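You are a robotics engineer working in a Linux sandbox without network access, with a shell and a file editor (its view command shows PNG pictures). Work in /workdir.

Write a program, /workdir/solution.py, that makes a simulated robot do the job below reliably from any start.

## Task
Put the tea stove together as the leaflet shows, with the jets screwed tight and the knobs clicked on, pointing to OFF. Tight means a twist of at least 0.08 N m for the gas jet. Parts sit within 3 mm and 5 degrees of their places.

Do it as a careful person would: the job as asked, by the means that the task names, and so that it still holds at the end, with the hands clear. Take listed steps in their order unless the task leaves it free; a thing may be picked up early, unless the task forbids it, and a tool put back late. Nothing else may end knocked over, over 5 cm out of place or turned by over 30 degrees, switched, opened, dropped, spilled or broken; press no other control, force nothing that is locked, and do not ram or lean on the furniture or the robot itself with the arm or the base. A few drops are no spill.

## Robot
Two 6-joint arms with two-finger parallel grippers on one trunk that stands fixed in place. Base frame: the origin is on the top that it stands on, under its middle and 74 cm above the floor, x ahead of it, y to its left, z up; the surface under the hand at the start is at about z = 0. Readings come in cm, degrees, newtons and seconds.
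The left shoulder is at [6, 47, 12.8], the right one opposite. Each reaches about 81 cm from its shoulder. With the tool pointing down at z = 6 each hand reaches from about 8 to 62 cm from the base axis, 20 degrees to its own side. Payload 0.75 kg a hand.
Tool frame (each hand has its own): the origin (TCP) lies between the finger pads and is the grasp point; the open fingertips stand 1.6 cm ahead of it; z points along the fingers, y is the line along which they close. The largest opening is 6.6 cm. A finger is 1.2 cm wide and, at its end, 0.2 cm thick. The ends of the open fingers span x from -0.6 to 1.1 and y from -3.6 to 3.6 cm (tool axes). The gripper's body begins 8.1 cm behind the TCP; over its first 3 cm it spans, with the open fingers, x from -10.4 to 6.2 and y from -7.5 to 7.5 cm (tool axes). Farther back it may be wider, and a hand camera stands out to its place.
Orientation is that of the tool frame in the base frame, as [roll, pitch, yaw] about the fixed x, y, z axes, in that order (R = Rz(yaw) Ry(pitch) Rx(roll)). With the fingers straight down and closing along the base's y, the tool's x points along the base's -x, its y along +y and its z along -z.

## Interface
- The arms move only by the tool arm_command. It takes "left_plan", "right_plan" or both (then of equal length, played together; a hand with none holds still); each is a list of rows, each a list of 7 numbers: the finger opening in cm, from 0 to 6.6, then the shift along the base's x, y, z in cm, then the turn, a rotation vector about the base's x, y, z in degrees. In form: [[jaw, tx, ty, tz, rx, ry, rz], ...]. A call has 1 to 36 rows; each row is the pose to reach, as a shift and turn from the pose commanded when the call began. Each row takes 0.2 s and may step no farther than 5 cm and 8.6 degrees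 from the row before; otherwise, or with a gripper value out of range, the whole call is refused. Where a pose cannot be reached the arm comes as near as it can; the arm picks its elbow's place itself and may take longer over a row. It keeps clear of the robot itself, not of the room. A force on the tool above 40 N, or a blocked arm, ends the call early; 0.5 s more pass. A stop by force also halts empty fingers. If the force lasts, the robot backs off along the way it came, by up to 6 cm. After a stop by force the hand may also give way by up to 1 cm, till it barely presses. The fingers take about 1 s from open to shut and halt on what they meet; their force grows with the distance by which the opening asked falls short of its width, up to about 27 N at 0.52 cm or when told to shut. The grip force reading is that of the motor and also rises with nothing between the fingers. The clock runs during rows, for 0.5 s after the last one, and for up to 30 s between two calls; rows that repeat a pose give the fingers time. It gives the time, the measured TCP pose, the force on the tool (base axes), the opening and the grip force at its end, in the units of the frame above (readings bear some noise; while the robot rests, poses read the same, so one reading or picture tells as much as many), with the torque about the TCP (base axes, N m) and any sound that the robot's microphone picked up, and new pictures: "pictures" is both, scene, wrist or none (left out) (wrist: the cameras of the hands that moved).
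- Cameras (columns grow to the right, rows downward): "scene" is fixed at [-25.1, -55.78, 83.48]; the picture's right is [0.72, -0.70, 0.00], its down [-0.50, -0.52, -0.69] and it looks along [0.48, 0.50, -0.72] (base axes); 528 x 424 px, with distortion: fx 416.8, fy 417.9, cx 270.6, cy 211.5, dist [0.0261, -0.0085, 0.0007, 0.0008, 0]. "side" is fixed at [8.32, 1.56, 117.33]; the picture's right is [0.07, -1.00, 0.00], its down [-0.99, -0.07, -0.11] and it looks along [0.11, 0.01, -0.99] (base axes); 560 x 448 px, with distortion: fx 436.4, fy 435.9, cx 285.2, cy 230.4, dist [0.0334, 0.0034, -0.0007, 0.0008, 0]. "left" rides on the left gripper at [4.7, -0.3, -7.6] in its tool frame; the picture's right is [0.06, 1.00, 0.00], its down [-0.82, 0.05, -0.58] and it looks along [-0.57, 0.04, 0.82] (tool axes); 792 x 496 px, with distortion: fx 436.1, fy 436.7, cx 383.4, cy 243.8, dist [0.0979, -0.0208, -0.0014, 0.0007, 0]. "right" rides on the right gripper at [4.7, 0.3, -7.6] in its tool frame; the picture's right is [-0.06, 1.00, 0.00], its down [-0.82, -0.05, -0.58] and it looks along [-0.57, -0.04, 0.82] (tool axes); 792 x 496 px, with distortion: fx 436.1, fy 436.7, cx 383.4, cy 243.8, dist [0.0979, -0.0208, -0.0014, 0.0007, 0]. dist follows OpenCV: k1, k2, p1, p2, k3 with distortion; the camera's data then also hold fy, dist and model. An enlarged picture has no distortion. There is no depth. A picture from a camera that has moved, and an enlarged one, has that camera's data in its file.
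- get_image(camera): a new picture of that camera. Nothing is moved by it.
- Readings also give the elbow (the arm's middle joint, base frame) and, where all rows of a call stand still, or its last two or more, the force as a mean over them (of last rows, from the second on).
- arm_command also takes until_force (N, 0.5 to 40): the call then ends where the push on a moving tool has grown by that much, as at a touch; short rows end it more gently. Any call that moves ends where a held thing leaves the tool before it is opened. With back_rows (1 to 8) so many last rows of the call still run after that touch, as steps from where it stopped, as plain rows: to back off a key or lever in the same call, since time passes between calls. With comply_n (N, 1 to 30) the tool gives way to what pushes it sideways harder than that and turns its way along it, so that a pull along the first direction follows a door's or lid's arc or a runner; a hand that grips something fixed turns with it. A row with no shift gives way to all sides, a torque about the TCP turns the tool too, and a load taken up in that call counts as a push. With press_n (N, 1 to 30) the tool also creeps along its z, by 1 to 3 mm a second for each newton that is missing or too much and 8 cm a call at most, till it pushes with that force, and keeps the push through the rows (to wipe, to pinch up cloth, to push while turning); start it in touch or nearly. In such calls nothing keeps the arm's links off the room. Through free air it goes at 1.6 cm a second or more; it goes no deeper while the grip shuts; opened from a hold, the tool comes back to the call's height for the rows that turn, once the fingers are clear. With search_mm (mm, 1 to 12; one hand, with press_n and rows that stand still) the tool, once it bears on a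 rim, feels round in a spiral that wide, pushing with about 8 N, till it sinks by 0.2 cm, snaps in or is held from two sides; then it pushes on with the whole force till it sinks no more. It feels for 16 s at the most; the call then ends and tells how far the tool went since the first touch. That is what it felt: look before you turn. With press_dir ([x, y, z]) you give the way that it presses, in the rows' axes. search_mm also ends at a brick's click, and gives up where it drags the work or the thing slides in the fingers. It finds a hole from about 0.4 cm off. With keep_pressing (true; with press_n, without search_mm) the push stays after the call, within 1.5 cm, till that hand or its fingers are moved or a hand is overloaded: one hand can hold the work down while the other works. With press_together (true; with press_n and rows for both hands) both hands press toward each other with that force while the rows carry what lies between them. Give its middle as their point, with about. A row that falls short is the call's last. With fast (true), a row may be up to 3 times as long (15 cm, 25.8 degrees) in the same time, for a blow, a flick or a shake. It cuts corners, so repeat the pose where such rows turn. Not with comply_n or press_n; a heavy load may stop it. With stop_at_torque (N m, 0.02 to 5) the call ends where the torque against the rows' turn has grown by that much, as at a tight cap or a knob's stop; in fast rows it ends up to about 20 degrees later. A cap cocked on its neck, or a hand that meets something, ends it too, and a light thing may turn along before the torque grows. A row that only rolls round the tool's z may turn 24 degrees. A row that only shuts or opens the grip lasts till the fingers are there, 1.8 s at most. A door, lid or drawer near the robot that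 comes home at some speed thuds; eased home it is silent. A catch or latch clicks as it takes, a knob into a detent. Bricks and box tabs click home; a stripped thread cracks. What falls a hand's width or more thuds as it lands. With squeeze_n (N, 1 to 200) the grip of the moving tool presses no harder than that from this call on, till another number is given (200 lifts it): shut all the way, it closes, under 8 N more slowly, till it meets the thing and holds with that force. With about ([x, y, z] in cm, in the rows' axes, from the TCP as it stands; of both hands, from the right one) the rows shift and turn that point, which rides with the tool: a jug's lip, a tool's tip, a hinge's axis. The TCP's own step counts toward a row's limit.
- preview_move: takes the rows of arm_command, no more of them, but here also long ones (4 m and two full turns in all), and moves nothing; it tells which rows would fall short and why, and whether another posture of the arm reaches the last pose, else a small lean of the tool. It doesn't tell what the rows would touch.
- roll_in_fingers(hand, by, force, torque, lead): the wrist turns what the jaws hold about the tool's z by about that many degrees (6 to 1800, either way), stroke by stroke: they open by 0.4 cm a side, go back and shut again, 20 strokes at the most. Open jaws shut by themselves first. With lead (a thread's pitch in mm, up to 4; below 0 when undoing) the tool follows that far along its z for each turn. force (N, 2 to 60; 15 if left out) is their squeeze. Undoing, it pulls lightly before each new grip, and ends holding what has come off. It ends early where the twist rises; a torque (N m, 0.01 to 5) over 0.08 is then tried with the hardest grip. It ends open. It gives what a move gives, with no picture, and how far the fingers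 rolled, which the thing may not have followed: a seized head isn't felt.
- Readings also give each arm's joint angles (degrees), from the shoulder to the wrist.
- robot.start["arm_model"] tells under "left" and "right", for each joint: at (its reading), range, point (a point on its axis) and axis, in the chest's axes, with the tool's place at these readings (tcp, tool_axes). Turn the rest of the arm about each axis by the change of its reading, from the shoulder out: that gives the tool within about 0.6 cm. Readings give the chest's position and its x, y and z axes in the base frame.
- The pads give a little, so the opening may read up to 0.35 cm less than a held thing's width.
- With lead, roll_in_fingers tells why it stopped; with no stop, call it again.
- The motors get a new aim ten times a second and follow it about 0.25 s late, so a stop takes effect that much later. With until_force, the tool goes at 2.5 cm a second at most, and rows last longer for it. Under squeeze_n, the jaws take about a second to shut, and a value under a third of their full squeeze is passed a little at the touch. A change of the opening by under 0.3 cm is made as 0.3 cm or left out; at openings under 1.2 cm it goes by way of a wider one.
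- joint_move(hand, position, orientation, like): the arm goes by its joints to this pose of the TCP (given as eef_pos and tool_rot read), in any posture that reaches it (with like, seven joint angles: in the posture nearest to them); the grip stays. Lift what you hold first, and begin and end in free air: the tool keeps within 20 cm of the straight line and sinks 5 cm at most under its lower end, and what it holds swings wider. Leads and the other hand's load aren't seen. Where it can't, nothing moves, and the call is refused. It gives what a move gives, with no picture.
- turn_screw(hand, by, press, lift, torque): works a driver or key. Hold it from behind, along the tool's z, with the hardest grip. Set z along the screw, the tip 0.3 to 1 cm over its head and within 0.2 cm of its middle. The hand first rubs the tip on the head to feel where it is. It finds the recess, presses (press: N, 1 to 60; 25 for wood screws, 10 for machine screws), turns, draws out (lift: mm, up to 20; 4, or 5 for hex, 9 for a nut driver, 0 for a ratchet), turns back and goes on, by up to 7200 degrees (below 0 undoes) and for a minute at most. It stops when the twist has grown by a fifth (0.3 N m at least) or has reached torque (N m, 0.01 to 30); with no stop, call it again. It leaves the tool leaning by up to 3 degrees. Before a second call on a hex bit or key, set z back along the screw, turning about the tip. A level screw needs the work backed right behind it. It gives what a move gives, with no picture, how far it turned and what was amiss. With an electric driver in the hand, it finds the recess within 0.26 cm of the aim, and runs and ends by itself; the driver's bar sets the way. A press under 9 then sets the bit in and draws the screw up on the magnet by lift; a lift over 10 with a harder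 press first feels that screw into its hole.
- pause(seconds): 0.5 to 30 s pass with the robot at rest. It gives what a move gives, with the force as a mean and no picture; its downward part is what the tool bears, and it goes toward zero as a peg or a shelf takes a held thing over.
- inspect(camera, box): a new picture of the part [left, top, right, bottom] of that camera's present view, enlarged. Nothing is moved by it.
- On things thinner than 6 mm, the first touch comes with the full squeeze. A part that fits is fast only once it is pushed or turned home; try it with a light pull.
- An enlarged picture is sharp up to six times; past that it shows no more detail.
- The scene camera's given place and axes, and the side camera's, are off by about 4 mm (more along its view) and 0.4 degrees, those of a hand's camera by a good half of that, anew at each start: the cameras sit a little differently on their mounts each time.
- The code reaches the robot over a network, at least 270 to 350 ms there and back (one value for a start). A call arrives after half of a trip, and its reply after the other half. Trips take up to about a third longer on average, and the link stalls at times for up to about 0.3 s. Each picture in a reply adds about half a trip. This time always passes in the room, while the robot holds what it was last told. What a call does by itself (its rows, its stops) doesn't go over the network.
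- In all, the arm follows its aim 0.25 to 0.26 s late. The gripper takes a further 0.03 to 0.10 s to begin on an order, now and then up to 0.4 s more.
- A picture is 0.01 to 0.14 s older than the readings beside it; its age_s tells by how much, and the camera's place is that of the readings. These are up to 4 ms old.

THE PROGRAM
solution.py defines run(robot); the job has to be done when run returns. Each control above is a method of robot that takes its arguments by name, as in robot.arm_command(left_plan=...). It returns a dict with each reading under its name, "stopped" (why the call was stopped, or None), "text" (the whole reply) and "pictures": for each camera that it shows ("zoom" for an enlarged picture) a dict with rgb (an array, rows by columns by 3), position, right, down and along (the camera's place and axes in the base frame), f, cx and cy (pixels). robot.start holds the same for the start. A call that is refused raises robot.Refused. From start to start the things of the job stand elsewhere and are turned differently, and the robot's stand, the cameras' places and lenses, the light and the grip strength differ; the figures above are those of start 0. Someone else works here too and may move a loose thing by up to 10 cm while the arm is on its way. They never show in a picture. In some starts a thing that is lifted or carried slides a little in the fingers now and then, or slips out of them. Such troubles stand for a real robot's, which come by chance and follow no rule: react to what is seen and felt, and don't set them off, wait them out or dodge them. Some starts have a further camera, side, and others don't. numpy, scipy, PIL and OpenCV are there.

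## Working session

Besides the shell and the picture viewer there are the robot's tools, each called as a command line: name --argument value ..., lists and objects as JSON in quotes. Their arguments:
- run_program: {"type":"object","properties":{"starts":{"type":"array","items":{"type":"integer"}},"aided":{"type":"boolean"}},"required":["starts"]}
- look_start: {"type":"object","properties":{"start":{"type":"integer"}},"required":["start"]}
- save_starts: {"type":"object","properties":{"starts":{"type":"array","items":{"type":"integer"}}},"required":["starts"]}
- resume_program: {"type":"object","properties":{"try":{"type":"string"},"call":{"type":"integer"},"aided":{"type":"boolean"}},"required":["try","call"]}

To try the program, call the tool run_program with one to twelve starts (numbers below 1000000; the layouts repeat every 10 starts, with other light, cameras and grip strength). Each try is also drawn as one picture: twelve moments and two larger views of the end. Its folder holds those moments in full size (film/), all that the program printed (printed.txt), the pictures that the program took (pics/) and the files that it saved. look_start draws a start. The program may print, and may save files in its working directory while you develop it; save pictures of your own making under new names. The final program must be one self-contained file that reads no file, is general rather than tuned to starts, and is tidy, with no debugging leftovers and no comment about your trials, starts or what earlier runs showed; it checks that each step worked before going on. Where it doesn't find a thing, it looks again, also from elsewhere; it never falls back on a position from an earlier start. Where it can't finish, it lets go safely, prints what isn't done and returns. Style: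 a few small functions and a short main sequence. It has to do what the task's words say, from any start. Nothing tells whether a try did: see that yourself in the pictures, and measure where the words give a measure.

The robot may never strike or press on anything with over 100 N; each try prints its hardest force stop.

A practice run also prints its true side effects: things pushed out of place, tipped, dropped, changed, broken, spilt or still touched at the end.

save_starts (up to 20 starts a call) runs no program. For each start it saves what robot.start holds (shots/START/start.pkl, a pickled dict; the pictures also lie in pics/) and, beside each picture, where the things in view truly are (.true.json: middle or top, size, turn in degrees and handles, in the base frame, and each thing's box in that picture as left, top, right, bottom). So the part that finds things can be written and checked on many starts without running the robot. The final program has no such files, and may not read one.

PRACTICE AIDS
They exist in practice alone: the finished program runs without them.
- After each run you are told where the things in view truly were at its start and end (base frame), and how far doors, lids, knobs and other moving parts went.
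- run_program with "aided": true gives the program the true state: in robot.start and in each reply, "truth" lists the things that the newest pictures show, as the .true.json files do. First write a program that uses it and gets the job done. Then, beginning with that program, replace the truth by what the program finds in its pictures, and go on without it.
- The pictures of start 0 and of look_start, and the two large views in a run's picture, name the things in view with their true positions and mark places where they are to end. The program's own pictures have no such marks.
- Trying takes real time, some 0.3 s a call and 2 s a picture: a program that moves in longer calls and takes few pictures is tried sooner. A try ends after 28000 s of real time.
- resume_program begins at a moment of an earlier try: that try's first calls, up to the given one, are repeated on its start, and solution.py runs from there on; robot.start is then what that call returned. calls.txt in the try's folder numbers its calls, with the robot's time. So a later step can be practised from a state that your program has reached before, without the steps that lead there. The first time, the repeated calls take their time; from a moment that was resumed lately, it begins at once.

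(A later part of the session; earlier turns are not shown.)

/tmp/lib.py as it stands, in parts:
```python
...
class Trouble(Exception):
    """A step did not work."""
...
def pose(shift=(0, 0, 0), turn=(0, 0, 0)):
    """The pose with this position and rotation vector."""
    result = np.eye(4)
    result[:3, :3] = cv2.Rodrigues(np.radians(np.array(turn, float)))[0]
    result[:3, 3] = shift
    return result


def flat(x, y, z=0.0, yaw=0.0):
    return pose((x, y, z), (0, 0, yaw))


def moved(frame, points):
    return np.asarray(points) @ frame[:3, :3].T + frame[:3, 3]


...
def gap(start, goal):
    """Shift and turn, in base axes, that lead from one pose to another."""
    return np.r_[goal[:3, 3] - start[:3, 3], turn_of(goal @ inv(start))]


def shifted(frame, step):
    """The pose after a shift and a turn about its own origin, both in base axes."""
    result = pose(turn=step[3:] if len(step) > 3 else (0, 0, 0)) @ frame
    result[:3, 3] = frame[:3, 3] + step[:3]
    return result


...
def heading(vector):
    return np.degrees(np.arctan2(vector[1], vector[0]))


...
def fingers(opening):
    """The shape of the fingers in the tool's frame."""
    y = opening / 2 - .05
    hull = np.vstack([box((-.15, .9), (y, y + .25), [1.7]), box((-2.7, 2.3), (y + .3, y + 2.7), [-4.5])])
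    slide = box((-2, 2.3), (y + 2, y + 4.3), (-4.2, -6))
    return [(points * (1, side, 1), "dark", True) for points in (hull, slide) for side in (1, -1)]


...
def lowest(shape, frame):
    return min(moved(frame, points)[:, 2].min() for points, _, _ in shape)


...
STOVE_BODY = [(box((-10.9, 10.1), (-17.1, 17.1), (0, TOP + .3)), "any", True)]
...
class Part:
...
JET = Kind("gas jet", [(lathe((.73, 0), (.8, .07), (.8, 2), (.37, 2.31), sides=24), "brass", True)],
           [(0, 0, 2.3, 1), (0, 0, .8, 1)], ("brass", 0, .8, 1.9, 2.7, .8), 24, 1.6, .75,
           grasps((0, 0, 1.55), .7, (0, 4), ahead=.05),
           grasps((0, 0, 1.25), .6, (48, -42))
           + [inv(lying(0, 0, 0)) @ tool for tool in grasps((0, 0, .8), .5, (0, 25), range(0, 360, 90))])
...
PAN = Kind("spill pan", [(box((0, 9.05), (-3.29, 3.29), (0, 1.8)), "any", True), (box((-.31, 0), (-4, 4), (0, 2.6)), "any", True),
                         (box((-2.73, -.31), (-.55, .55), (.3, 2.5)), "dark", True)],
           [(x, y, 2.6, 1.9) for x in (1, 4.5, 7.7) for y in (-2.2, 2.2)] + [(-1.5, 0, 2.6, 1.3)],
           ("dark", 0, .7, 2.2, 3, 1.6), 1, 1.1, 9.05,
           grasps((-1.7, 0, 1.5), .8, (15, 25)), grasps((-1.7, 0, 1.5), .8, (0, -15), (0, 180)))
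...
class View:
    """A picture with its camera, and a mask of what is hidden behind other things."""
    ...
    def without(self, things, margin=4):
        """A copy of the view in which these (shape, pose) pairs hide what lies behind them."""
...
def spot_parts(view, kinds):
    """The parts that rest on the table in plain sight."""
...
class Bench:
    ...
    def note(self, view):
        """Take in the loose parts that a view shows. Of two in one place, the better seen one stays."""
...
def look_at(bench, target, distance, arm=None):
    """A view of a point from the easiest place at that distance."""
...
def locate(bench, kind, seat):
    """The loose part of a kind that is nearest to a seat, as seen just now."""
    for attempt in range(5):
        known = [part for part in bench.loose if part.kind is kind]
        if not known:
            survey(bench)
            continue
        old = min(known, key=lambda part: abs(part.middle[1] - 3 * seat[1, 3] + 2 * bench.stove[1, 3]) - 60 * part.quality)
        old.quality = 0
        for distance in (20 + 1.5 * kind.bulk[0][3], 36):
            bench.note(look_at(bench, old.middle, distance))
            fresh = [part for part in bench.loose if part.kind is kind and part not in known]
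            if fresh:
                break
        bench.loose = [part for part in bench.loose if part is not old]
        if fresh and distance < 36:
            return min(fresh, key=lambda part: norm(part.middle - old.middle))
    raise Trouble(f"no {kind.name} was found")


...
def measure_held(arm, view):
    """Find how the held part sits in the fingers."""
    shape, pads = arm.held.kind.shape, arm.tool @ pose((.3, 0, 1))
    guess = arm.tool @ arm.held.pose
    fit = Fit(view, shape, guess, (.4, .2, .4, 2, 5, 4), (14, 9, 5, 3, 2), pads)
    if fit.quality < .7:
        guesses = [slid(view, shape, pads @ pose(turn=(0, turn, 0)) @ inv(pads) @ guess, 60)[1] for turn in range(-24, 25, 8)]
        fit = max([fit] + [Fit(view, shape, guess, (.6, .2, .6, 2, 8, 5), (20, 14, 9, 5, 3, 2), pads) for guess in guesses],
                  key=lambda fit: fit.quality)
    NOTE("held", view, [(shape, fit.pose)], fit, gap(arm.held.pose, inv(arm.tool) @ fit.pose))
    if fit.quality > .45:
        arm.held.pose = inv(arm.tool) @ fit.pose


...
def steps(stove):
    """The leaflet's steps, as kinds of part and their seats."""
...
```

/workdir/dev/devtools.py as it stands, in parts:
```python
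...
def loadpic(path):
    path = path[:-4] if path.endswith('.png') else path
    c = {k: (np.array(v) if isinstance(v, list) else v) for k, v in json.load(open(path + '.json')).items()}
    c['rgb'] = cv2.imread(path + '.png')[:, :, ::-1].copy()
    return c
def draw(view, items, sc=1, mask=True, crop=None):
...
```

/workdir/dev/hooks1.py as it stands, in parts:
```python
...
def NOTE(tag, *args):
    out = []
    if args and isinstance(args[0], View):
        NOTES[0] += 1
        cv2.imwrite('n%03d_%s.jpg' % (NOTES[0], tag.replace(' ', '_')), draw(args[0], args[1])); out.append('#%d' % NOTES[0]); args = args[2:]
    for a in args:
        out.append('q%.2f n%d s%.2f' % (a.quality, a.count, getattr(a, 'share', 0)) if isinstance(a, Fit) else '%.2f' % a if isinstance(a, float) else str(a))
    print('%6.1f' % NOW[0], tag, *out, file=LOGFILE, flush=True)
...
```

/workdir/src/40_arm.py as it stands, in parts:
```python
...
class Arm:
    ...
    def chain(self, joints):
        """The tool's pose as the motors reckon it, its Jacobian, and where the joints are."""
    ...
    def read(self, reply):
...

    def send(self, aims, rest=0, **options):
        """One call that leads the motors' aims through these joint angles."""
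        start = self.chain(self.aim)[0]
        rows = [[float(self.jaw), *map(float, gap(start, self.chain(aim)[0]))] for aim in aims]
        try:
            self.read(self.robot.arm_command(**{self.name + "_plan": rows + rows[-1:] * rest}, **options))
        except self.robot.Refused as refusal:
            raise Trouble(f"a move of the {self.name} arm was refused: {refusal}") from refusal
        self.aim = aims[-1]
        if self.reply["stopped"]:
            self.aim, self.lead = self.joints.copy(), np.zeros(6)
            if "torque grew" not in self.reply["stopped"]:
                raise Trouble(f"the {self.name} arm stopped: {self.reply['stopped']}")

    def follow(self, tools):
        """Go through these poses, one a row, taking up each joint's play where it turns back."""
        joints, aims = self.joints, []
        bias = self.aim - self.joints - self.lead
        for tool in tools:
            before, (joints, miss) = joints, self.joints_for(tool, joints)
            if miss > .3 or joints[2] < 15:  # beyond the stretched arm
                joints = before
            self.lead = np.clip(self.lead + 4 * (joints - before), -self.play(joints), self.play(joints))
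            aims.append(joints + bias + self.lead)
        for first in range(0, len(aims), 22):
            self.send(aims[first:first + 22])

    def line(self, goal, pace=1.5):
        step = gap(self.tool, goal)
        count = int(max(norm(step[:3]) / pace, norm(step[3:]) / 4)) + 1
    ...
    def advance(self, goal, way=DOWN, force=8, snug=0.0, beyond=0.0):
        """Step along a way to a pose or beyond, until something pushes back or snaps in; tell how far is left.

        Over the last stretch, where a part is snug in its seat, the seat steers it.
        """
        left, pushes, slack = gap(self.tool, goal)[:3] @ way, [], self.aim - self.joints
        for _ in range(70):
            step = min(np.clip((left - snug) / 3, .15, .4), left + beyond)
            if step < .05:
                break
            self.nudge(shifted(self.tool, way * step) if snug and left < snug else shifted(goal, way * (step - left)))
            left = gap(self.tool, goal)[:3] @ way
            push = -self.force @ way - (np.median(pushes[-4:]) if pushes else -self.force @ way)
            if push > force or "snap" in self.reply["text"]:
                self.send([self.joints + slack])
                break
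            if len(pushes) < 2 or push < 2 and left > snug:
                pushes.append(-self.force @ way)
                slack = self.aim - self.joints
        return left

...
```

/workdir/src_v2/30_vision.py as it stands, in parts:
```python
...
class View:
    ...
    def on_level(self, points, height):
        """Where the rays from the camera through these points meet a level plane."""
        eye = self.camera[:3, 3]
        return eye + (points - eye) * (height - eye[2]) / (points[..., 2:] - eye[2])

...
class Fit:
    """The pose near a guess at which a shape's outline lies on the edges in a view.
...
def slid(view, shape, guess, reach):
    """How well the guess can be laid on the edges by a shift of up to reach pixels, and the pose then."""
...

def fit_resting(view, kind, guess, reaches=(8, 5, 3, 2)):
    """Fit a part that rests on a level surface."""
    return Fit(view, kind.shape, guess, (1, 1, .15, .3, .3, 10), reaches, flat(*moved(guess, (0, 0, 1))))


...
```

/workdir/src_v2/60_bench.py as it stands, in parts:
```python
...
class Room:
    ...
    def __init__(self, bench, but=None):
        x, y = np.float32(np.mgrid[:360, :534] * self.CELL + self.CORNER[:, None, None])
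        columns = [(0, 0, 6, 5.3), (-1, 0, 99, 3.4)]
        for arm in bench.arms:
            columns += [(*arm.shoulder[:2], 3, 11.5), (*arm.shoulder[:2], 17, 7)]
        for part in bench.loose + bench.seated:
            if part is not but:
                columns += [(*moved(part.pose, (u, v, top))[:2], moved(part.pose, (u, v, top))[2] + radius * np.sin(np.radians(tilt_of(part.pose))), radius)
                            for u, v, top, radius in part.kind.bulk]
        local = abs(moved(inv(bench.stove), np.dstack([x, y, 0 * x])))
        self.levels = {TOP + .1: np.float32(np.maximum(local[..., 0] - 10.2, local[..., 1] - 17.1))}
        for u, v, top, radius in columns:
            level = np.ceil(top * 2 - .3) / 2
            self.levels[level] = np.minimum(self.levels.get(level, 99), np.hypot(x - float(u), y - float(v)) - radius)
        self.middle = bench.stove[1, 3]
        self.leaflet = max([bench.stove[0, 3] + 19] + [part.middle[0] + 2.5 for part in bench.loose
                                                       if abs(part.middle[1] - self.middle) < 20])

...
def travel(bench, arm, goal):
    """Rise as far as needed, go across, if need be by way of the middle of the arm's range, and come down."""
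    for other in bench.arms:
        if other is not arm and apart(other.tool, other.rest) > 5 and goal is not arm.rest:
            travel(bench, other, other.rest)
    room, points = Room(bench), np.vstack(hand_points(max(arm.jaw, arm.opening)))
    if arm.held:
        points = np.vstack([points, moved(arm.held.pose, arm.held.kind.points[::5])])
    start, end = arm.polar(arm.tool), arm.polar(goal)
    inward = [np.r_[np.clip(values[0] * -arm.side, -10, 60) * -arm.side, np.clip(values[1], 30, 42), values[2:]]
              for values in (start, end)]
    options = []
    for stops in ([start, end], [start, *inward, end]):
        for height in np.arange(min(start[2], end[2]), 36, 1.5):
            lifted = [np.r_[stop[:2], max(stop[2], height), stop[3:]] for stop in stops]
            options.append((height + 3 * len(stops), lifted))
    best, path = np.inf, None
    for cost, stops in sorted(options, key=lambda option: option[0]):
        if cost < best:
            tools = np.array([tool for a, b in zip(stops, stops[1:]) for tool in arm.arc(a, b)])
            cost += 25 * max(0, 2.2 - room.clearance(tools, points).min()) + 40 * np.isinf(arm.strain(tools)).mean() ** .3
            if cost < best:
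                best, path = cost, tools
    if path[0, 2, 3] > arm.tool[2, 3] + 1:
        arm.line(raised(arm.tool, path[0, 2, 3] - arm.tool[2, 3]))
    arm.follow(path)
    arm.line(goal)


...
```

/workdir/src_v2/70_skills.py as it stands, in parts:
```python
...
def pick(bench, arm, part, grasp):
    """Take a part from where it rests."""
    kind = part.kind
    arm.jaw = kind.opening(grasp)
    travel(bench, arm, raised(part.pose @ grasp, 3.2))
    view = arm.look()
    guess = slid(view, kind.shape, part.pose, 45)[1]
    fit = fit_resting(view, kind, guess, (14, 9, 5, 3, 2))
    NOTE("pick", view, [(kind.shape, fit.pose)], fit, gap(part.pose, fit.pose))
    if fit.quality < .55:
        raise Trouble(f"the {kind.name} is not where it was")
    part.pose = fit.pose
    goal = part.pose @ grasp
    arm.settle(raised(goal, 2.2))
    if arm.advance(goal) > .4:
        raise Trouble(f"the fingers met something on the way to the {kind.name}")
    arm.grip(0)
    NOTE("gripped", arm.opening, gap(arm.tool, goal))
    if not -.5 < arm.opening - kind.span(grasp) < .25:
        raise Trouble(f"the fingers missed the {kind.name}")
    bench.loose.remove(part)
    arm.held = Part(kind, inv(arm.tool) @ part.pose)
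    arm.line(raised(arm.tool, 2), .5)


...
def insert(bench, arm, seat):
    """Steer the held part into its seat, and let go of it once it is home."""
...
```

```bash
cd /workdir; python3 - <<'E'
import re
def sub(path, old, new):
    s=open(path).read(); assert s.count(old)==1,(path,old,s.count(old)); open(path,'w').write(s.replace(old,new))
sub('src/30_vision.py','''def fit_resting(view, kind, guess, reaches=(8, 5, 3, 2)):
    """Fit a part that rests on a level surface."""
    return Fit(view, kind.shape, guess, (1, 1, .15, .3, .3, 10), reaches, flat(*moved(guess, (0, 0, 1))))
''','''def fit_resting(view, kind, guess, reaches, level=0):
    """Fit a part that rests on a level surface, from a guess that may lie above or below it."""
    middle = Part(kind, guess).middle
    guess = shifted(guess, view.on_level(middle, middle[2] - lowest(kind.shape, guess) + level) - middle)
    return Fit(view, kind.shape, guess, (1, 1, .15, .3, .3, 10), reaches, flat(*Part(kind, guess).middle))


def fit_again(view, part):
    """Fit a part near where it was last seen."""
    shape = part.kind.shape
    level = lowest(shape, part.pose)
    return fit_resting(view, part.kind, slid(view, shape, part.pose, 45)[1], (14, 9, 5, 3, 2), level * (level > 1))
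''')
sub('src/40_arm.py','''    def send(self, aims, rest=0, **options):
        """One call that leads the motors' aims through these joint angles."""
        start = self.chain(self.aim)[0]
        rows = [[float(self.jaw), *map(float, gap(start, self.chain(aim)[0]))] for aim in aims]
        try:
            self.read(self.robot.arm_command(**{self.name + "_plan": rows + rows[-1:] * rest}, **options))
        except self.robot.Refused as refusal:
            raise Trouble(f"a move of the {self.name} arm was refused: {refusal}") from refusal
        self.aim = aims[-1]
''','''    def call(self, control, **arguments):
        try:
            self.read(control(**arguments))
        except self.robot.Refused as refusal:
            raise Trouble(f"a move of the {self.name} arm was refused: {refusal}") from refusal

    def sync(self):
        """State the aim outright. Moves are relative, and the robot shifts its own aim at a stop."""
        tool = self.chain(self.aim)[0]
        self.call(self.robot.joint_move, hand=self.name, position=tool[:3, 3].tolist(), like=np.insert(self.aim, 2, 0).tolist(),
                  orientation=Rotation.from_matrix(tool[:3, :3]).as_euler("xyz", degrees=True).tolist())

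    def send(self, aims, rest=0, **options):
        """One call that leads the motors' aims through these joint angles."""
        start = self.chain(self.aim)[0]
        rows = [[float(self.jaw), *map(float, gap(start, self.chain(aim)[0]))] for aim in aims]
        self.call(self.robot.arm_command, **{self.name + "_plan": rows + rows[-1:] * rest}, **options)
        self.aim = aims[-1]
''')
sub('src/40_arm.py','''            self.send(aims[first:first + 22])
''','''            self.send(aims[first:first + 22])
        if "out of reach" in self.reply["text"]:
            self.aim = self.joints.copy()
''')
sub('src/40_arm.py','''            if push > force or "snap" in self.reply["text"]:
                self.send([self.joints + slack])
                break
''','''            if push > force or "snap" in self.reply["text"]:
                self.send([self.joints + slack])
            if push > force or any(word in self.reply["text"] for word in ("snap", "out of reach")):
                break
''')
sub('src/60_bench.py','''(*arm.shoulder[:2], 3, 11.5), (*arm''','''(*arm.shoulder[:2], 9, 11.3), (*arm''')
sub('src/60_bench.py','''    arm.follow(path)
''','''    arm.follow(path)
    arm.sync()
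''')
sub('src/70_skills.py','''    guess = slid(view, kind.shape, part.pose, 45)[1]
    fit = fit_resting(view, kind, guess, (14, 9, 5, 3, 2))
''','''    fit = fit_again(view, part)
''')
E
sed -n '/def advance/,/def roll/p' src/40_arm.py; cat dev/devtools.py; grep -n "seen" runs/025_start16/notes.txt | grep -i -n -E "pan |#1(49|50)" | cut -c1-250 | head; grep -A2 -E "STATE 12" runs/025_start16/notes.txt | cut -c1-200;  grep -B1 -A14 "plan gas knob" runs/025_start16/notes.txt | grep -E "adv|RETRY|plan" | cut -c1-260
```

```text
    def advance(self, goal, way=DOWN, force=8, snug=0.0, beyond=0.0):
        """Step along a way to a pose or beyond, until something pushes back or snaps in; tell how far is left.

        Over the last stretch, where a part is snug in its seat, the seat steers it.
        """
        left, pushes, slack = gap(self.tool, goal)[:3] @ way, [], self.aim - self.joints
        for _ in range(70):
            step = min(np.clip((left - snug) / 3, .15, .4), left + beyond)
            if step < .05:
                break
            self.nudge(shifted(self.tool, way * step) if snug and left < snug else shifted(goal, way * (step - left)))
            left = gap(self.tool, goal)[:3] @ way
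            push = -self.force @ way - (np.median(pushes[-4:]) if pushes else -self.force @ way)
            if push > force or "snap" in self.reply["text"]:
                self.send([self.joints + slack])
            if push > force or any(word in self.reply["text"] for word in ("snap", "out of reach")):
                break
            if len(pushes) < 2 or push < 2 and left > snug:
                pushes.append(-self.force @ way)
                slack = self.aim - self.joints
        return left

    def roll(self, angle, pace, **options):
import pickle, json, glob, sys, os
def loadpic(path):
    path = path[:-4] if path.endswith('.png') else path
    c = {k: (np.array(v) if isinstance(v, list) else v) for k, v in json.load(open(path + '.json')).items()}
    c['rgb'] = cv2.imread(path + '.png')[:, :, ::-1].copy()
    return c
def draw(view, items, sc=1, mask=True, crop=None):
    im = cv2.resize(np.clip(view.rgb[:, :, ::-1], 0, 255).astype(np.uint8), None, fx=sc, fy=sc, interpolation=cv2.INTER_CUBIC).copy()
    if mask:
        for c in cv2.findContours(view.hidden, cv2.RETR_LIST, cv2.CHAIN_APPROX_SIMPLE)[0]:
            cv2.polylines(im, [(c * sc).astype(np.int32)], True, (255, 200, 0), 1)
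    for shape, frame in items:
        rim, px, n, con, _ = view.edge_points(shape, frame)
        if not len(rim): continue
        e, w = view.nearest_edges(px, n, con, 2)
        for p, ee, ww in zip(px, e, w):
            q = ((p + .5) * sc - .5) * 16
            cv2.circle(im, (int(q[0]), int(q[1])), 18, (0, 255, 0) if ww > .4 and norm(ee - p) < 1.5 else (255, 0, 255), -1, cv2.LINE_AA, 4)
    return im
np.set_printoptions(precision=2, suppress=True, linewidth=200)
def rectify(view, frame, ax, ay, xs, ys, cell, grid=1):
    X, Y = np.meshgrid(np.arange(xs[0], xs[1], cell), np.arange(ys[0], ys[1], cell * np.sign(ys[1] - ys[0])))
    P = np.zeros(X.shape + (3,)); P[..., ax] = X; P[..., ay] = Y
    im = np.clip(view.sample(view.pixels(moved(frame, P)))[:, :, ::-1], 0, 255).astype(np.uint8).copy()
    o = im.copy()
    for x in np.arange(np.ceil(xs[0] / grid) * grid, xs[1], grid):
        u = int(round((x - xs[0]) / cell)); cv2.line(o, (u, 0), (u, 9999), (0, 255, 255), 1); cv2.putText(im, '%g' % x, (u, 12), 0, .4, (255, 255, 0)); cv2.putText(o, '%g' % x, (u, 12), 0, .4, (255, 255, 0))
    for y in np.arange(np.ceil(min(ys) / grid) * grid, max(ys), grid):
        u = int(round(abs(y - ys[0]) / cell)); cv2.line(o, (0, u), (9999, u), (0, 255, 255), 1); cv2.putText(im, '%g' % y, (0, u), 0, .4, (255, 255, 0)); cv2.putText(o, '%g' % y, (0, u), 0, .4, (255, 255, 0))
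    return cv2.addWeighted(im, .7, o, .3, 0)
def scatter(x, y, c, title, size=(300, 230), ylim=None):
    im = np.full((size[1], size[0], 3), 255, np.uint8)
    if len(x) < 2: return im
    (x0, x1), (y0, y1) = np.percentile(x, (0.5, 99.5)), ylim or np.percentile(y, (0.5, 99.5))
    U = lambda v: int(10 + (v - x0) / (x1 - x0 + 1e-9) * (size[0] - 20)); V = lambda v: int(size[1] - 16 - (v - y0) / (y1 - y0 + 1e-9) * (size[1] - 36))
    cv2.line(im, (U(0), 0), (U(0), 999), (200, 200, 200)); cv2.line(im, (0, V(0)), (999, V(0)), (200, 200, 200))
    col = cv2.applyColorMap(((c - c.min()) / (np.ptp(c) + 1e-9) * 255).astype(np.uint8)[:, None], cv2.COLORMAP_JET)[:, 0]
    for a, b, k in zip(x, y, col): cv2.circle(im, (U(a), V(b)), 2, tuple(map(int, k)), -1)
    cv2.putText(im, title, (3, 12), 0, .42, 0); cv2.putText(im, 'x %.2f..%.2f y %.2f..%.2f' % (x0, x1, y0, y1), (3, size[1] - 3), 0, .4, 0); cv2.rectangle(im, (0, 0), size, 0)
    return im
2:2: 146.0 seen #2 1.2s pan support 42.9,43.1,3.3 q0.72; small flame crown 40.6,59.4,0.9 q0.99
6:6: 174.2 seen #6 1.4s spill pan 18.3,6.3,0.9 q0.81; mixer cup 17.6,29.5,1.4 q0.88
7:7: 180.6 seen #7 2.2s pan support 34.3,-17.2,3.3 q0.91; gas jet 21.9,-14.4,0.9 q0.73; spill pan 18.4,6.5,0.8 q0.87
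27:196:1441.3 seen #94 1.5s pan support 42.9,43.0,3.3 q0.88
28:210:1515.3 seen #102 1.7s pan support 34.2,-16.9,3.3 q0.95
32:284:1954.8 seen #149 1.6s 
33:285:1962.5 seen #150 1.9s 
39:291:2007.5 seen #156 1.8s spill pan 18.3,6.4,1.0 q0.83
40:292:2014.5 seen #157 1.7s spill pan 18.3,6.5,0.9 q0.83
49:301:2092.8 seen #166 1.8s spill pan 18.3,6.6,1.2 q0.77
1936.9 STATE 12
1954.8 seen #149 1.6s 
1962.5 seen #150 1.9s 
1596.1 plan gas knob left [48.84 23.07  1.4 ] [ -29.33   48.81    3.07 -155.38    0.01   -0.05   -0.  ] seat
1620.8   adv [-0.01  0.07 -0.05 -0.03  0.68 -0.17] 1.84:3 1.51:3 1.06:4 0.84:4 0.47:4 0.40:4 0.24:4 0.07:4 0.05:3
1664.2   adv [-0.19  0.04 -0.86  1.07  0.73  0.08] 1.68:2 1.57:5 1.35:4 1.21:4 1.00:8 0.99:12 0.99:16 0.98:22 0.97:24 0.94:28 0.87:29 0.86:31 0.84:38 0.86:10
1686.2   adv [ 0.03 -0.05 -0.23  0.1  -0.29  0.06] 1.82:5 1.59:4 1.38:4 1.26:5 1.02:4 0.97:5 0.96:10 0.94:17 0.94:22 0.93:27 0.92:30 0.92:36 0.23:-5
1767.4 plan gas knob left [41.03 43.93  1.34] [-4.97 35.47  3.01  3.33  0.05 -0.06 -0.  ] seat
1783.6   adv [ 0.04 -0.   -0.05 -0.33 -0.13 -0.2 ] 1.97:6 1.51:4 1.21:4 0.75:4 0.51:5 0.37:5 0.14:5 0.05:4
1817.7   adv [ 0.01 -0.02 -0.95  0.55  0.48 -0.07] 1.76:4 1.55:5 1.44:4 1.21:4 1.07:4 0.97:11 0.97:16 0.96:18 0.96:20 0.95:27 0.95:29 0.94:34 0.94:38 0.95:12
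1845.7   adv [ 0.07 -0.01 -0.08 -0.06 -0.03  0.32] 1.79:2 1.52:3 1.43:6 1.26:6 0.98:4 0.88:4 0.76:5 0.55:6 0.41:4 0.30:5 0.19:8 0.18:10 0.17:16 0.15:20 0.08:20 0.08:11
1865.2 plan gas knob right [ 38.96 -43.6    1.35] [ 6.41 33.16  3.02 85.96  0.02 -0.06 -0.  ] seat
1885.1   adv [ 0.01  0.    0.01 -0.2   0.01 -0.18] 1.89:5 1.49:5 1.07:5 0.78:4 0.47:5 0.29:4 0.21:5 -0.01:5
1926.4   adv [ 0.02 -0.03  0.   -0.38  0.19  0.09] 1.77:5 1.47:4 1.19:3 0.95:4 0.90:3 0.81:4 0.70:5 0.61:5 0.42:5 0.30:5 0.13:7 0.11:10 0.11:10 0.10:13 0.10:16 0.09:17 0.09:20 -0.00:19 -0.00:2
```

```bash
cd /workdir; cat > /tmp/sub.py <<'E'
def sub(path, old, new):
    s=open(path).read(); assert s.count(old)==1,(path,old,s.count(old)); open(path,'w').write(s.replace(old,new))
E
python3 - <<'E'
import sys; sys.path.insert(0,'/tmp')
from sub import sub
sub('src/40_arm.py','''            if push > force or "snap" in self.reply["text"]:
                self.send([self.joints + slack])
            if push > force or any(word in self.reply["text"] for word in ("snap", "out of reach")):
                break
''','''            if push > force or any(word in self.reply["text"] for word in ("snap", "out of reach")):
                self.send([self.joints + slack])
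                break
''')
sub('src/40_arm.py','''                slack = self.aim - self.joints
        return left
''','''                slack = self.aim - self.joints
        return gap(self.tool, goal)[:3] @ way
''')
sub('src/70_skills.py','''            bench.note(look_at(bench, old.middle, distance))
''','''            view = look_at(bench, old.middle, distance)
            fit = fit_again(view, old)
            NOTE("again", view, [(kind.shape, fit.pose)], fit, gap(old.pose, fit.pose))
            if fit.quality > .75 and fit.share > .6 and distance < 36 and kind in (PAN, JET):
                old.pose, old.quality = fit.pose, fit.quality
                return old
            bench.note(view)
''')
sub('src/70_skills.py','''(.4, .2, .4, 2, 5, 4)''','''(.4, .2, .4, 1, 2, 3)''')
E
./build.sh dev/hooks1.py dev/last.py; cd dev; cat > q2.py <<'E'
from lib import *
exec(open('devtools.py').read())
R='../runs/025_start16/'
S=pickle.load(open(R+'steps.pkl','rb'))
calls={round(float(l.split()[-2]) if l.split()[-1]=='s' else 0,1):l.split()[0] for l in open(R+'calls.txt') if l.strip() and l[0].isdigit()} if 0 else None
print(open(R+'calls.txt').read().split('\n')[1200][:200]); print(sorted(glob.glob(R+'pics/*'))[-3:], len(glob.glob(R+'pics/*png')))
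E
python3 q2.py; cat p1.py | head -30
```

```text
1201 1960.1 s arm_command
['../runs/025_start16/pics/971_right.png', '../runs/025_start16/pics/993_right.json', '../runs/025_start16/pics/993_right.png'] 158
# offline planner test on the truth layouts
exec(open('lib.py').read()); exec(open('devtools.py').read())
import time, types
ST={0:(34.6,0),4:(34.6,0),1:(39.5,5),8:(39.5,5),2:(39.5,-5),3:(39.5,-5),7:(39.5,-5),9:(39.5,-5),5:(39.5,-10),6:(34.6,10)}
K={k.name:k for k in KINDS}
def part_of(t):
    k=K[t['name']]; x,y=t['centre'][:2]; w=t['yaw']
    return Part(k, lying(x,y,w+180) if k is JET else flat(x,y,0,w+90)@flat(-3.17,0) if k is PAN else flat(x,y,0,w+{KNOB:90,SUPPORT:45}.get(k,0)))
def bench_of(s):
    th={}
    for f in glob.glob(f'../shots/{s}/pics/*.true.json'):
        for t in json.load(open(f))['things']: th[tuple(t['centre'])]=t
    robot=types.SimpleNamespace(start=pickle.load(open(f'../shots/{s}/start.pkl','rb')))
    b=Bench([Arm(robot,n) for n in ('left','right')],flat(*ST[s%10])); b.loose=[part_of(t) for t in th.values() if t['name'] in K]
    return b
def simulate(b):
    out=[]
    for kind,seat in steps(b.stove):
        part=min([p for p in b.loose if p.kind is kind],key=lambda part: abs(part.middle[1] - 3 * seat[1, 3] + 2 * b.stove[1, 3])); o=''.join(w[:2] for w in kind.name.split())+':'
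        for n in range(5):
            t=time.time()
            try: arm,g,place=plan(b,part,seat)
            except Trouble as e: o+=' FAIL'; break
            room=Room(b,part); tool=(part.pose@g)[None]; f,bd=(room.clearance(tool,p)[0] for p in hand_points(kind.opening(g))); pol=arm.polar(tool[0])
            o+=' %s l%.0f y%.0f e%.0f'%(arm.name[0].upper(),-pol[5],pol[3],effort(arm,room,tool,kind.opening(g))[0])+(' f%.1f'%f if f<.8 else '')+(' b%.1f'%bd if bd<2 else '')+(' %.0fs'%(time.time()-t) if time.time()-t>2 else '')
            if place is seat: o+=' >e%.0f'%seat_effort(arm,room,kind,seat,kind.spins@g).min(); break
            o+=' >(%.0f,%.0f)'%tuple(place[:2,3]); part.pose=place
        b.loose.remove(part); b.seated.append(Part(kind,seat)); out.append(o)
    return out
if __name__=='__main__':
```

```bash
cd /workdir/dev; cat >> devtools.py <<'E'
def run_views(R):
    """yield (time, view) of the hand pictures of a run, with calibrated cameras"""
    S = pickle.load(open(R + '/steps.pkl', 'rb'))
    calls = {l.split()[1]: l.split()[0] for l in open(R + '/calls.txt') if l[:1].isdigit()}
    for s in S:
        if s['arm'] in s['pics'] and s['t'] > 0:
            f = glob.glob('%s/pics/%03d_%s.png' % (R, int(calls.get('%.1f' % s['t'], -1)), s['arm']))
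            if f: yield s, (lambda s=s, f=f: View(loadpic(f[0]), s['camera']).without([(fingers(s['opening']), s['tool'])], 5))
E
cat > q2.py <<'E'
from lib import *
exec(open('devtools.py').read())
D=pickle.load(open('../runs/025_start16/state_1936.9.pkl','rb'))
old=[Part(PAN,p,q) for n,p,q in D['loose'] if n==PAN.name][0]; print(old.middle)
ims=[]
for s,v in run_views('../runs/025_start16'):
    if 1950<s['t']<1965 or 170<s['t']<182:
        v=v(); f=fit_again(v,old); print(s['t'],f.quality,f.share,Part(PAN,f.pose).middle,heading(f.pose[:,0]), [(p.kind.name,p.middle,round(p.quality,2)) for p in spot_parts(v.without([(STOVE_BODY,D['stove'])]),[PAN])]); ims.append(draw(v,[(PAN.shape,f.pose)]))
cv2.imwrite('../v/a.png',np.vstack([np.hstack(ims[:2]),np.hstack(ims[2:4])]))
E
python3 q2.py; python3 -c "
import json;print([t for t in json.load(open('../shots/6/pics/000_scene.true.json'))['things'] if 'pan'==t['name'][-3:]])"; python3 p1.py 0 1 2 3 4 5 6 7 8 9 | cut -c1-420
```

```text
[18.38  6.53  0.84]
[{'name': 'spill pan', 'centre': [17.6, 6.7, 1.3], 'size': [8.0, 12.0, 2.6], 'yaw': 63.0, 'tilt': 0, 'foot_top_z': [0.0, 2.6], 'box': [192, 222, 239, 254]}]
0 gaje: L l-0 y-23 e0 >(45,43) L l48 y-87 e5 >(45,44) L l4 y4 e0 >e1 | gaje: R l-0 y-59 e1 >(41,-39) R l48 y80 e5 >(37,-44) R l4 y-6 e0 >e1 | micu: L l-0 y1 e0 >e1 | micu: R l-0 y0 e0 >e1 | laflcr: R l-20 y6 e6 b1.7 >(17,8) L l12 y14 e1 >e2 | smflcr: R l12 y-9 e4 >e1 | labuca: L l24 y-137 e5 >e3 | smbuca: R l12 y0 e1 >e2 | pasu: L l0 y22 e0 >e1 | pasu: R l-0 y38 e0 >e1 | gakn: L l-20 y120 e3 >(25,24) L l-0 y-84 e1 >e
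1 gaje: L l0 y-16 e1 >(12,16) L l48 y-104 e5 >(13,16) L l4 y2 e0 >e1 | gaje: R l-20 y164 e18 f0.1 >(40,-43) R l-42 y-48 e2 >(49,-44) R l4 y-4 e0 >e4 | micu: L l-0 y-2 e1 >e1 | micu: R l12 y6 e1 >e2 | laflcr: R l-20 y-5 e1 >(13,-12) L l24 y8 e2 >e2 | smflcr: L l24 y-6 e2 >e5 | labuca: L l12 y25 e1 >e3 | smbuca: R l-20 y6 e6 b1.7 >(45,-44) R l24 y26 e2 >e3 | pasu: L l0 y14 e0 >e1 | pasu: R l15 y29 e1 >e1 | gakn: L l-0 
2 gaje: L l10 y80 e2 >(14,16) L l48 y79 e5 >(13,16) L l4 y2 e0 >e4 | gaje: R l-0 y29 e0 >(18,-12) R l48 y-74 e5 >(13,-16) R l4 y28 e0 >e1 | micu: L l12 y7 e1 >e2 | micu: R l12 y7 e1 >e1 | laflcr: R l24 y-59 e3 >e5 | smflcr: L l0 y0 e0 >(17,4) R l12 y-18 e1 >e1 | labuca: L l24 y2 e2 >e4 | smbuca: R l12 y6 e1 >e2 | pasu: L l15 y27 e1 >e1 | pasu: R l0 y-19 e0 >e1 | gakn: L l20 y27 e6 f0.4 >(21,4) L l-0 y26 e0 >e1 | gakn
3 gaje: L l-0 y32 e0 >(13,21) L l-42 y-14 e2 >(13,16) L l4 y2 e0 >e4 | gaje: R l-15 y126 e2 >(14,-20) R l-42 y102 e3 >(13,-20) R l4 y-0 e0 >e1 | micu: L l12 y-4 e1 >e2 | micu: R l-0 y-1 e0 >e1 | laflcr: R l24 y125 e4 >e5 | smflcr: L l-0 y6 e1 >(17,0) R l12 y13 e1 >e1 | labuca: L l24 y38 e2 >e4 | smbuca: R l12 y-145 e4 >e2 | pasu: L l15 y44 e1 >e1 | pasu: R l-0 y40 e0 >e1 | gakn: L l35 y3 e15 b1.3 >(41,24) L l-0 y78 e
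4 gaje: L l-0 y74 e1 >(16,23) L l-42 y107 e3 >(49,44) L l4 y4 e0 >e1 | gaje: R l48 y-124 e10 b1.9 >(45,-44) R l4 y26 e0 >e1 | micu: L l-0 y-3 e0 >e1 | micu: R l12 y3 e1 >e1 | laflcr: R l24 y123 e4 >e6 | smflcr: L l-0 y5 e0 >(13,12) R l24 y-8 e2 >e2 | labuca: L l12 y-21 e1 >e3 | smbuca: R l12 y-34 e1 >e2 | pasu: L l-0 y2 e0 >e1 | pasu: R l-0 y29 e0 >e1 | gakn: R l20 y2 e1 >(13,12) L l-0 y-11 e0 >e1 | gakn: R l-0 y-23 
5 gaje: L l-5 y-69 e1 >(14,16) L l-42 y-101 e3 >(13,-4) R l4 y-6 e1 >e6 | gaje: R l0 y-18 e1 >(26,-4) R l48 y-67 e5 >(21,-8) R l4 y-24 e0 >e0 | micu: L l24 y4 e1 >e2 | micu: R l-0 y6 e0 >e0 | laflcr: R l-20 y12 e3 >(21,-4) R l24 y-11 e2 >e3 | smflcr: L l-0 y-8 e0 >(17,4) R l12 y-18 e1 >e1 | labuca: R l24 y-12 e3 >e4 | smbuca: R l-0 y-37 e1 >e2 | pasu: L l15 y-22 e1 >e3 | pasu: R l0 y-3 e0 >e0 | gakn: R l0 y123 e2 >(1
6 gaje: L l-0 y91 e3 >(14,20) L l48 y77 e5 >(13,20) L l-0 y0 e0 >e0 | gaje: R l10 y-26 e1 >(18,-21) L l48 y36 e6 >(13,20) L l4 y0 e0 >e3 | micu: L l-0 y37 e1 >e0 | micu: R l24 y21 e2 >e2 | laflcr: R l-20 y10 e1 >(17,-8) L l12 y19 e2 >e1 | smflcr: L l12 y13 e1 >e3 | labuca: L l-20 y12 e4 b2.0 >(13,24) L l-0 y-2 e1 >e2 | smbuca: R l24 y-3 e2 >e4 | pasu: L l0 y-31 e0 >e1 | pasu: R l15 y22 e1 >e1 | gakn: L l-0 y-154 e21 
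7 gaje: L l15 y-12 e1 >(40,39) L l-42 y55 e2 >(49,44) L l4 y4 e0 >e4 | gaje: L l0 y31 e0 >(13,21) R l48 y6 e5 >(13,-16) R l4 y-2 e0 >e1 | micu: L l12 y-1 e1 >e2 | micu: R l-0 y-0 e3 >e1 | laflcr: R l24 y-129 e5 >e5 | smflcr: L l-0 y2 e1 >(17,4) R l12 y-18 e1 >e1 | labuca: L l12 y-2 e1 >e5 | smbuca: R l12 y-1 e1 >e2 | pasu: L l15 y-32 e1 >e1 | pasu: R l-0 y2 e0 >e1 | gakn: L l-0 y114 e2 >e1 | gakn: R l0 y-40 e1 >e2 | 
8 gaje: L l-0 y-62 e1 >(36,43) L l-42 y49 e2 >(37,44) L l4 y-9 e0 >e1 | gaje: R l48 y-82 e9 b1.9 >(37,-44) R l4 y-6 e0 >e4 | micu: L l0 y-1 e1 >e1 | micu: R l24 y-7 e1 >e1 | laflcr: R l45 y46 e5 >(13,8) L l12 y-25 e1 >e2 | smflcr: L l24 y3 e2 >e5 | labuca: L l-20 y-1 e1 >(13,20) L l-0 y0 e0 >e3 | smbuca: R l24 y12 e2 >e3 | pasu: L l-0 y-15 e0 >e1 | pasu: R l15 y11 e1 >e1 | gakn: L l-0 y-36 e2 >e2 | gakn: R l-0 y33 e1
9 gaje: R l15 y-19 e3 f0.6 >(36,-43) R l-42 y-49 e2 >(17,20) L l4 y-7 e0 >e4 | gaje: R l-0 y-15 e0 >(33,-35) R l48 y69 e6 >(37,-44) R l4 y-6 e0 >e1 | micu: L l12 y-3 e1 >e2 | micu: R l0 y145 e8 >e1 | laflcr: R l24 y56 e3 >e5 | smflcr: R l12 y-67 e2 >e1 | labuca: L l12 y-5 e1 >e5 | smbuca: R l12 y16 e1 >e2 | pasu: L l15 y-5 e1 >e1 | pasu: R l-0 y6 e0 >e1 | gakn: L l-0 y89 e1 >e1 | gakn: R l0 y-50 e1 >e0 | sppa: R l15 Traceback (most recent call last):
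  File "/workdir/dev/q2.py", line 9, in <module>
    cv2.imwrite('../v/a.png',np.vstack([np.hstack(ims[:2]),np.hstack(ims[2:4])]))
                                        ~~~~~~~~~^^^^^^^^^
    return _nx.concatenate(arrs, 1, dtype=dtype, casting=casting)
           ~~~~~~~~~~~~~~~^^^^^^^^^^^^^^^^^^^^^^^^^^^^^^^^^^^^^^^
ValueError: need at least one array to concatenate
```

View /workdir/v/a.png

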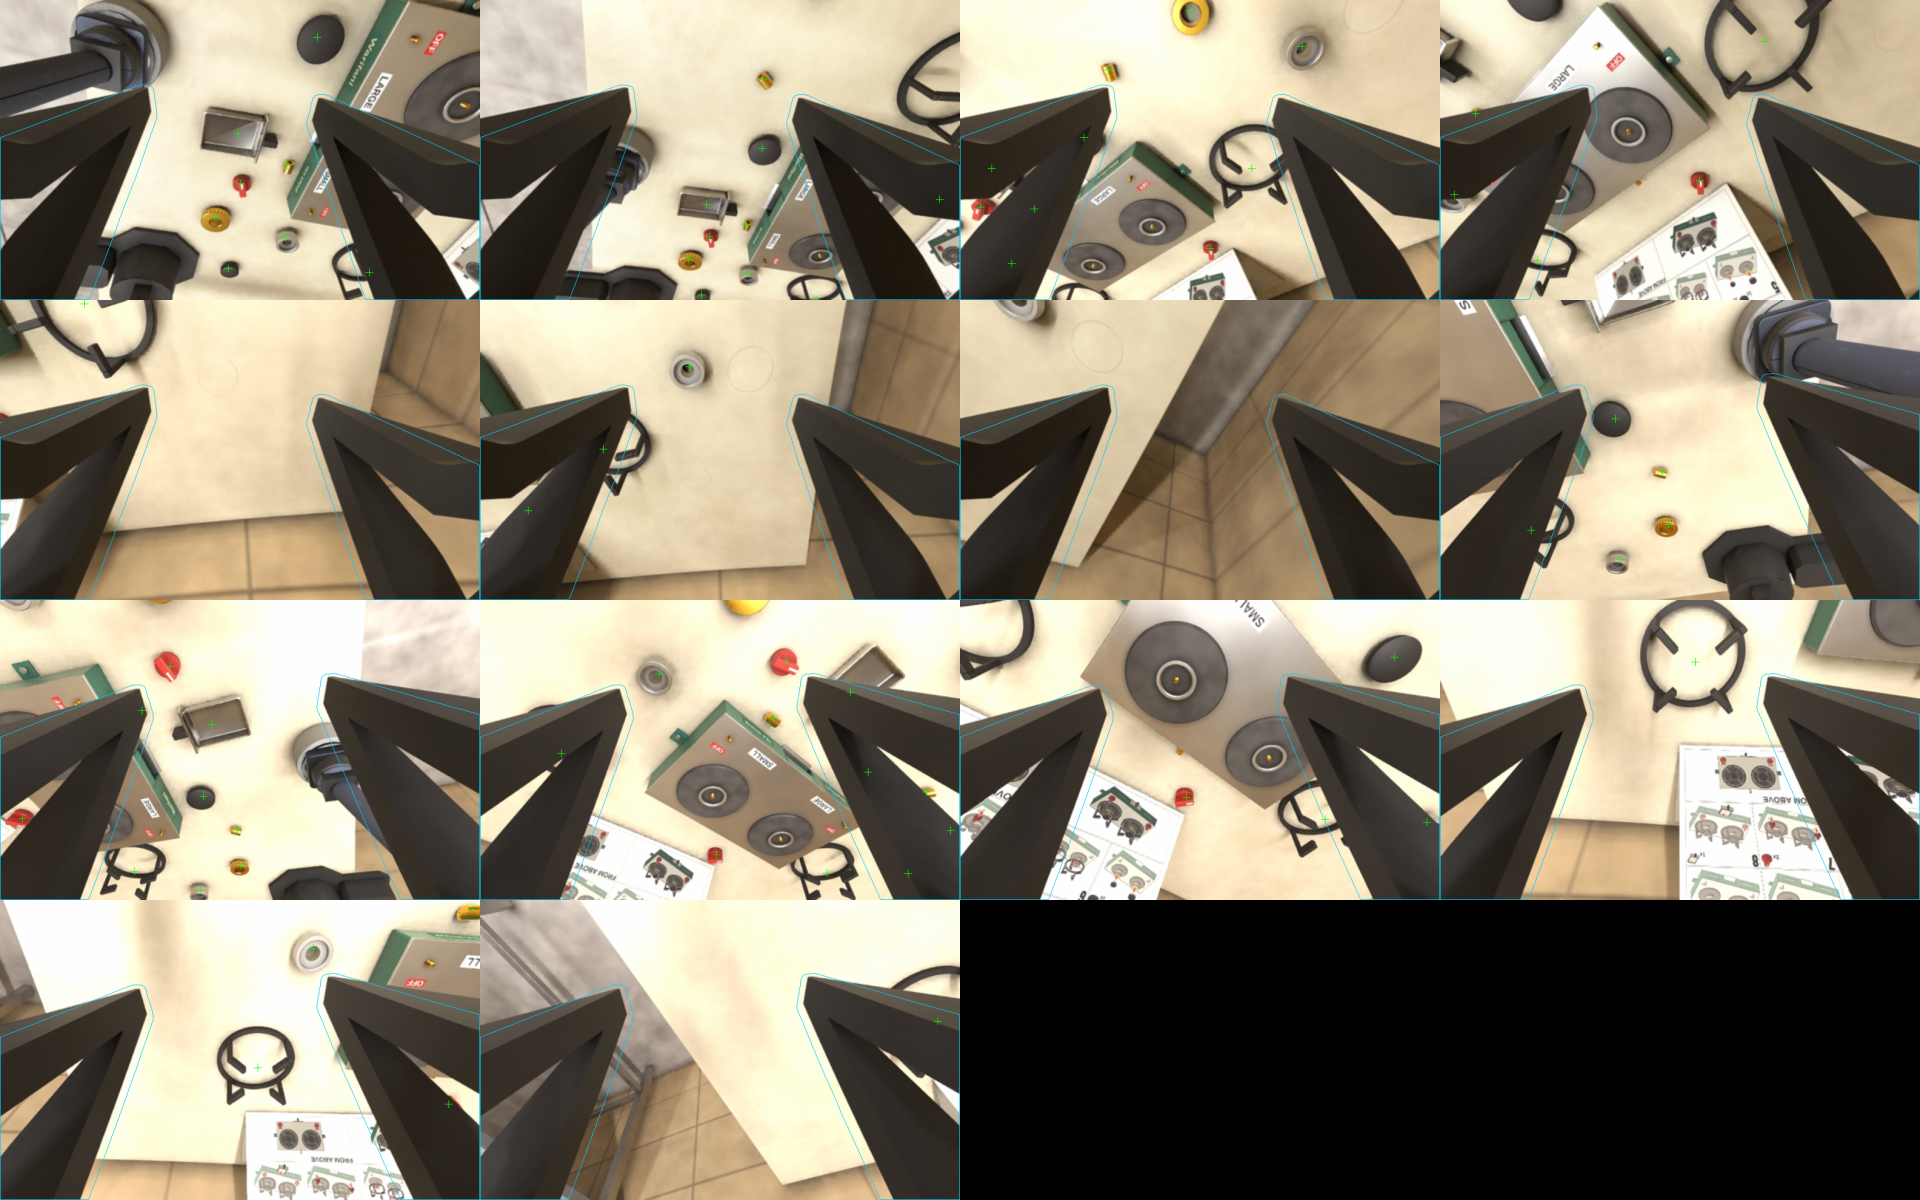

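```bash
cd /workdir/dev; python3 - <<'E'
import pickle,glob
R='../runs/025_start16'
S=pickle.load(open(R+'/steps.pkl','rb'))
print([(i,s['t'],s['arm']) for i,s in enumerate(S) if s['pics']][:6], len(S))
print(sorted(glob.glob(R+'/pics/*png'))[:8]); print(open(R+'/calls.txt').read().split('\n')[:14])
print([(i,s['t'],s['arm']) for i,s in enumerate(S) if s['pics']][-3:], sorted(int(f.split('/')[-1].split('_')[0]) for f in glob.glob(R+'/pics/*png'))[-3:], len([s for s in S if s['pics']]))
E
```

```text
[(0, 0.0, 'left'), (1, 0.0, 'right'), (7, 13.8, 'left'), (8, 13.8, 'left'), (10, 19.9, 'left'), (11, 19.9, 'left')] 1328
['../runs/025_start16/pics/000_left.png', '../runs/025_start16/pics/000_right.png', '../runs/025_start16/pics/000_scene.png', '../runs/025_start16/pics/000_side.png', '../runs/025_start16/pics/006_side.png', '../runs/025_start16/pics/007_scene.png', '../runs/025_start16/pics/009_left.png', '../runs/025_start16/pics/012_left.png']
['1 1.1 s arm_command', '2 3.6 s arm_command', '3 5.0 s arm_command', '4 7.3 s arm_command', '5 7.7 s get_image', '6 8.2 s get_image', '7 12.6 s arm_command', '8 13.8 s arm_command', '9 18.6 s arm_command', '10 19.9 s arm_command', '11 25.5 s arm_command', '12 26.8 s arm_command', '13 28.0 s arm_command', '14 33.7 s arm_command']
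[(1317, 2198.0, 'right'), (1320, 2204.5, 'right'), (1323, 2210.9, 'right')] [1371, 1374, 1377] 170
```

```bash
cd /workdir/dev; python3 - <<'E'
s=open('devtools.py').read()
s=s[:s.index('def run_views')]+'''def run_views(R):
    """yield (step, view maker) of the hand pictures of a run, with calibrated cameras"""
    S = list({s['t']: s for s in pickle.load(open(R + '/steps.pkl', 'rb')) if s['arm'] in s['pics'] and s['t'] > 0}.values())
    F = sorted((f for f in glob.glob(R + '/pics/*.png') if f.endswith(('left.png', 'right.png')) and '/000_' not in f), key=lambda f: int(f.split('/')[-1].split('_')[0]))
    if len(F) != len(S): print('pictures', len(F), 'steps', len(S))
    for s, f in zip(S, F) if len(F) <= len(S) else zip(S, F[len(F) - len(S):]):
        yield s, (lambda s=s, f=f: View(loadpic(f), s['camera']).without([(fingers(s['opening']), s['tool'])], 5))
'''
open('devtools.py','w').write(s)
E
python3 q2.py
```

```text
[18.38  6.53  0.84]
174.2 0.8757365212924239 1.0 [18.26  6.4   1.03] 153.0152313121859 [('spill pan', array([18.27,  6.42,  1.07]), np.float64(0.84))]
180.6 0.8695302334698763 1.0 [18.38  6.58  1.06] 152.95705614746427 [('spill pan', array([18.38,  6.59,  1.1 ]), np.float64(0.83))]
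1954.8 0.7704331268941549 1.0 [18.15  6.9   1.44] 152.74322502181673 []
1962.5 0.9090909090909091 1.0 [18.3   6.44  0.82] 153.11236455958937 [('spill pan', array([18.3 ,  6.44,  0.83]), np.float64(0.88))]
```

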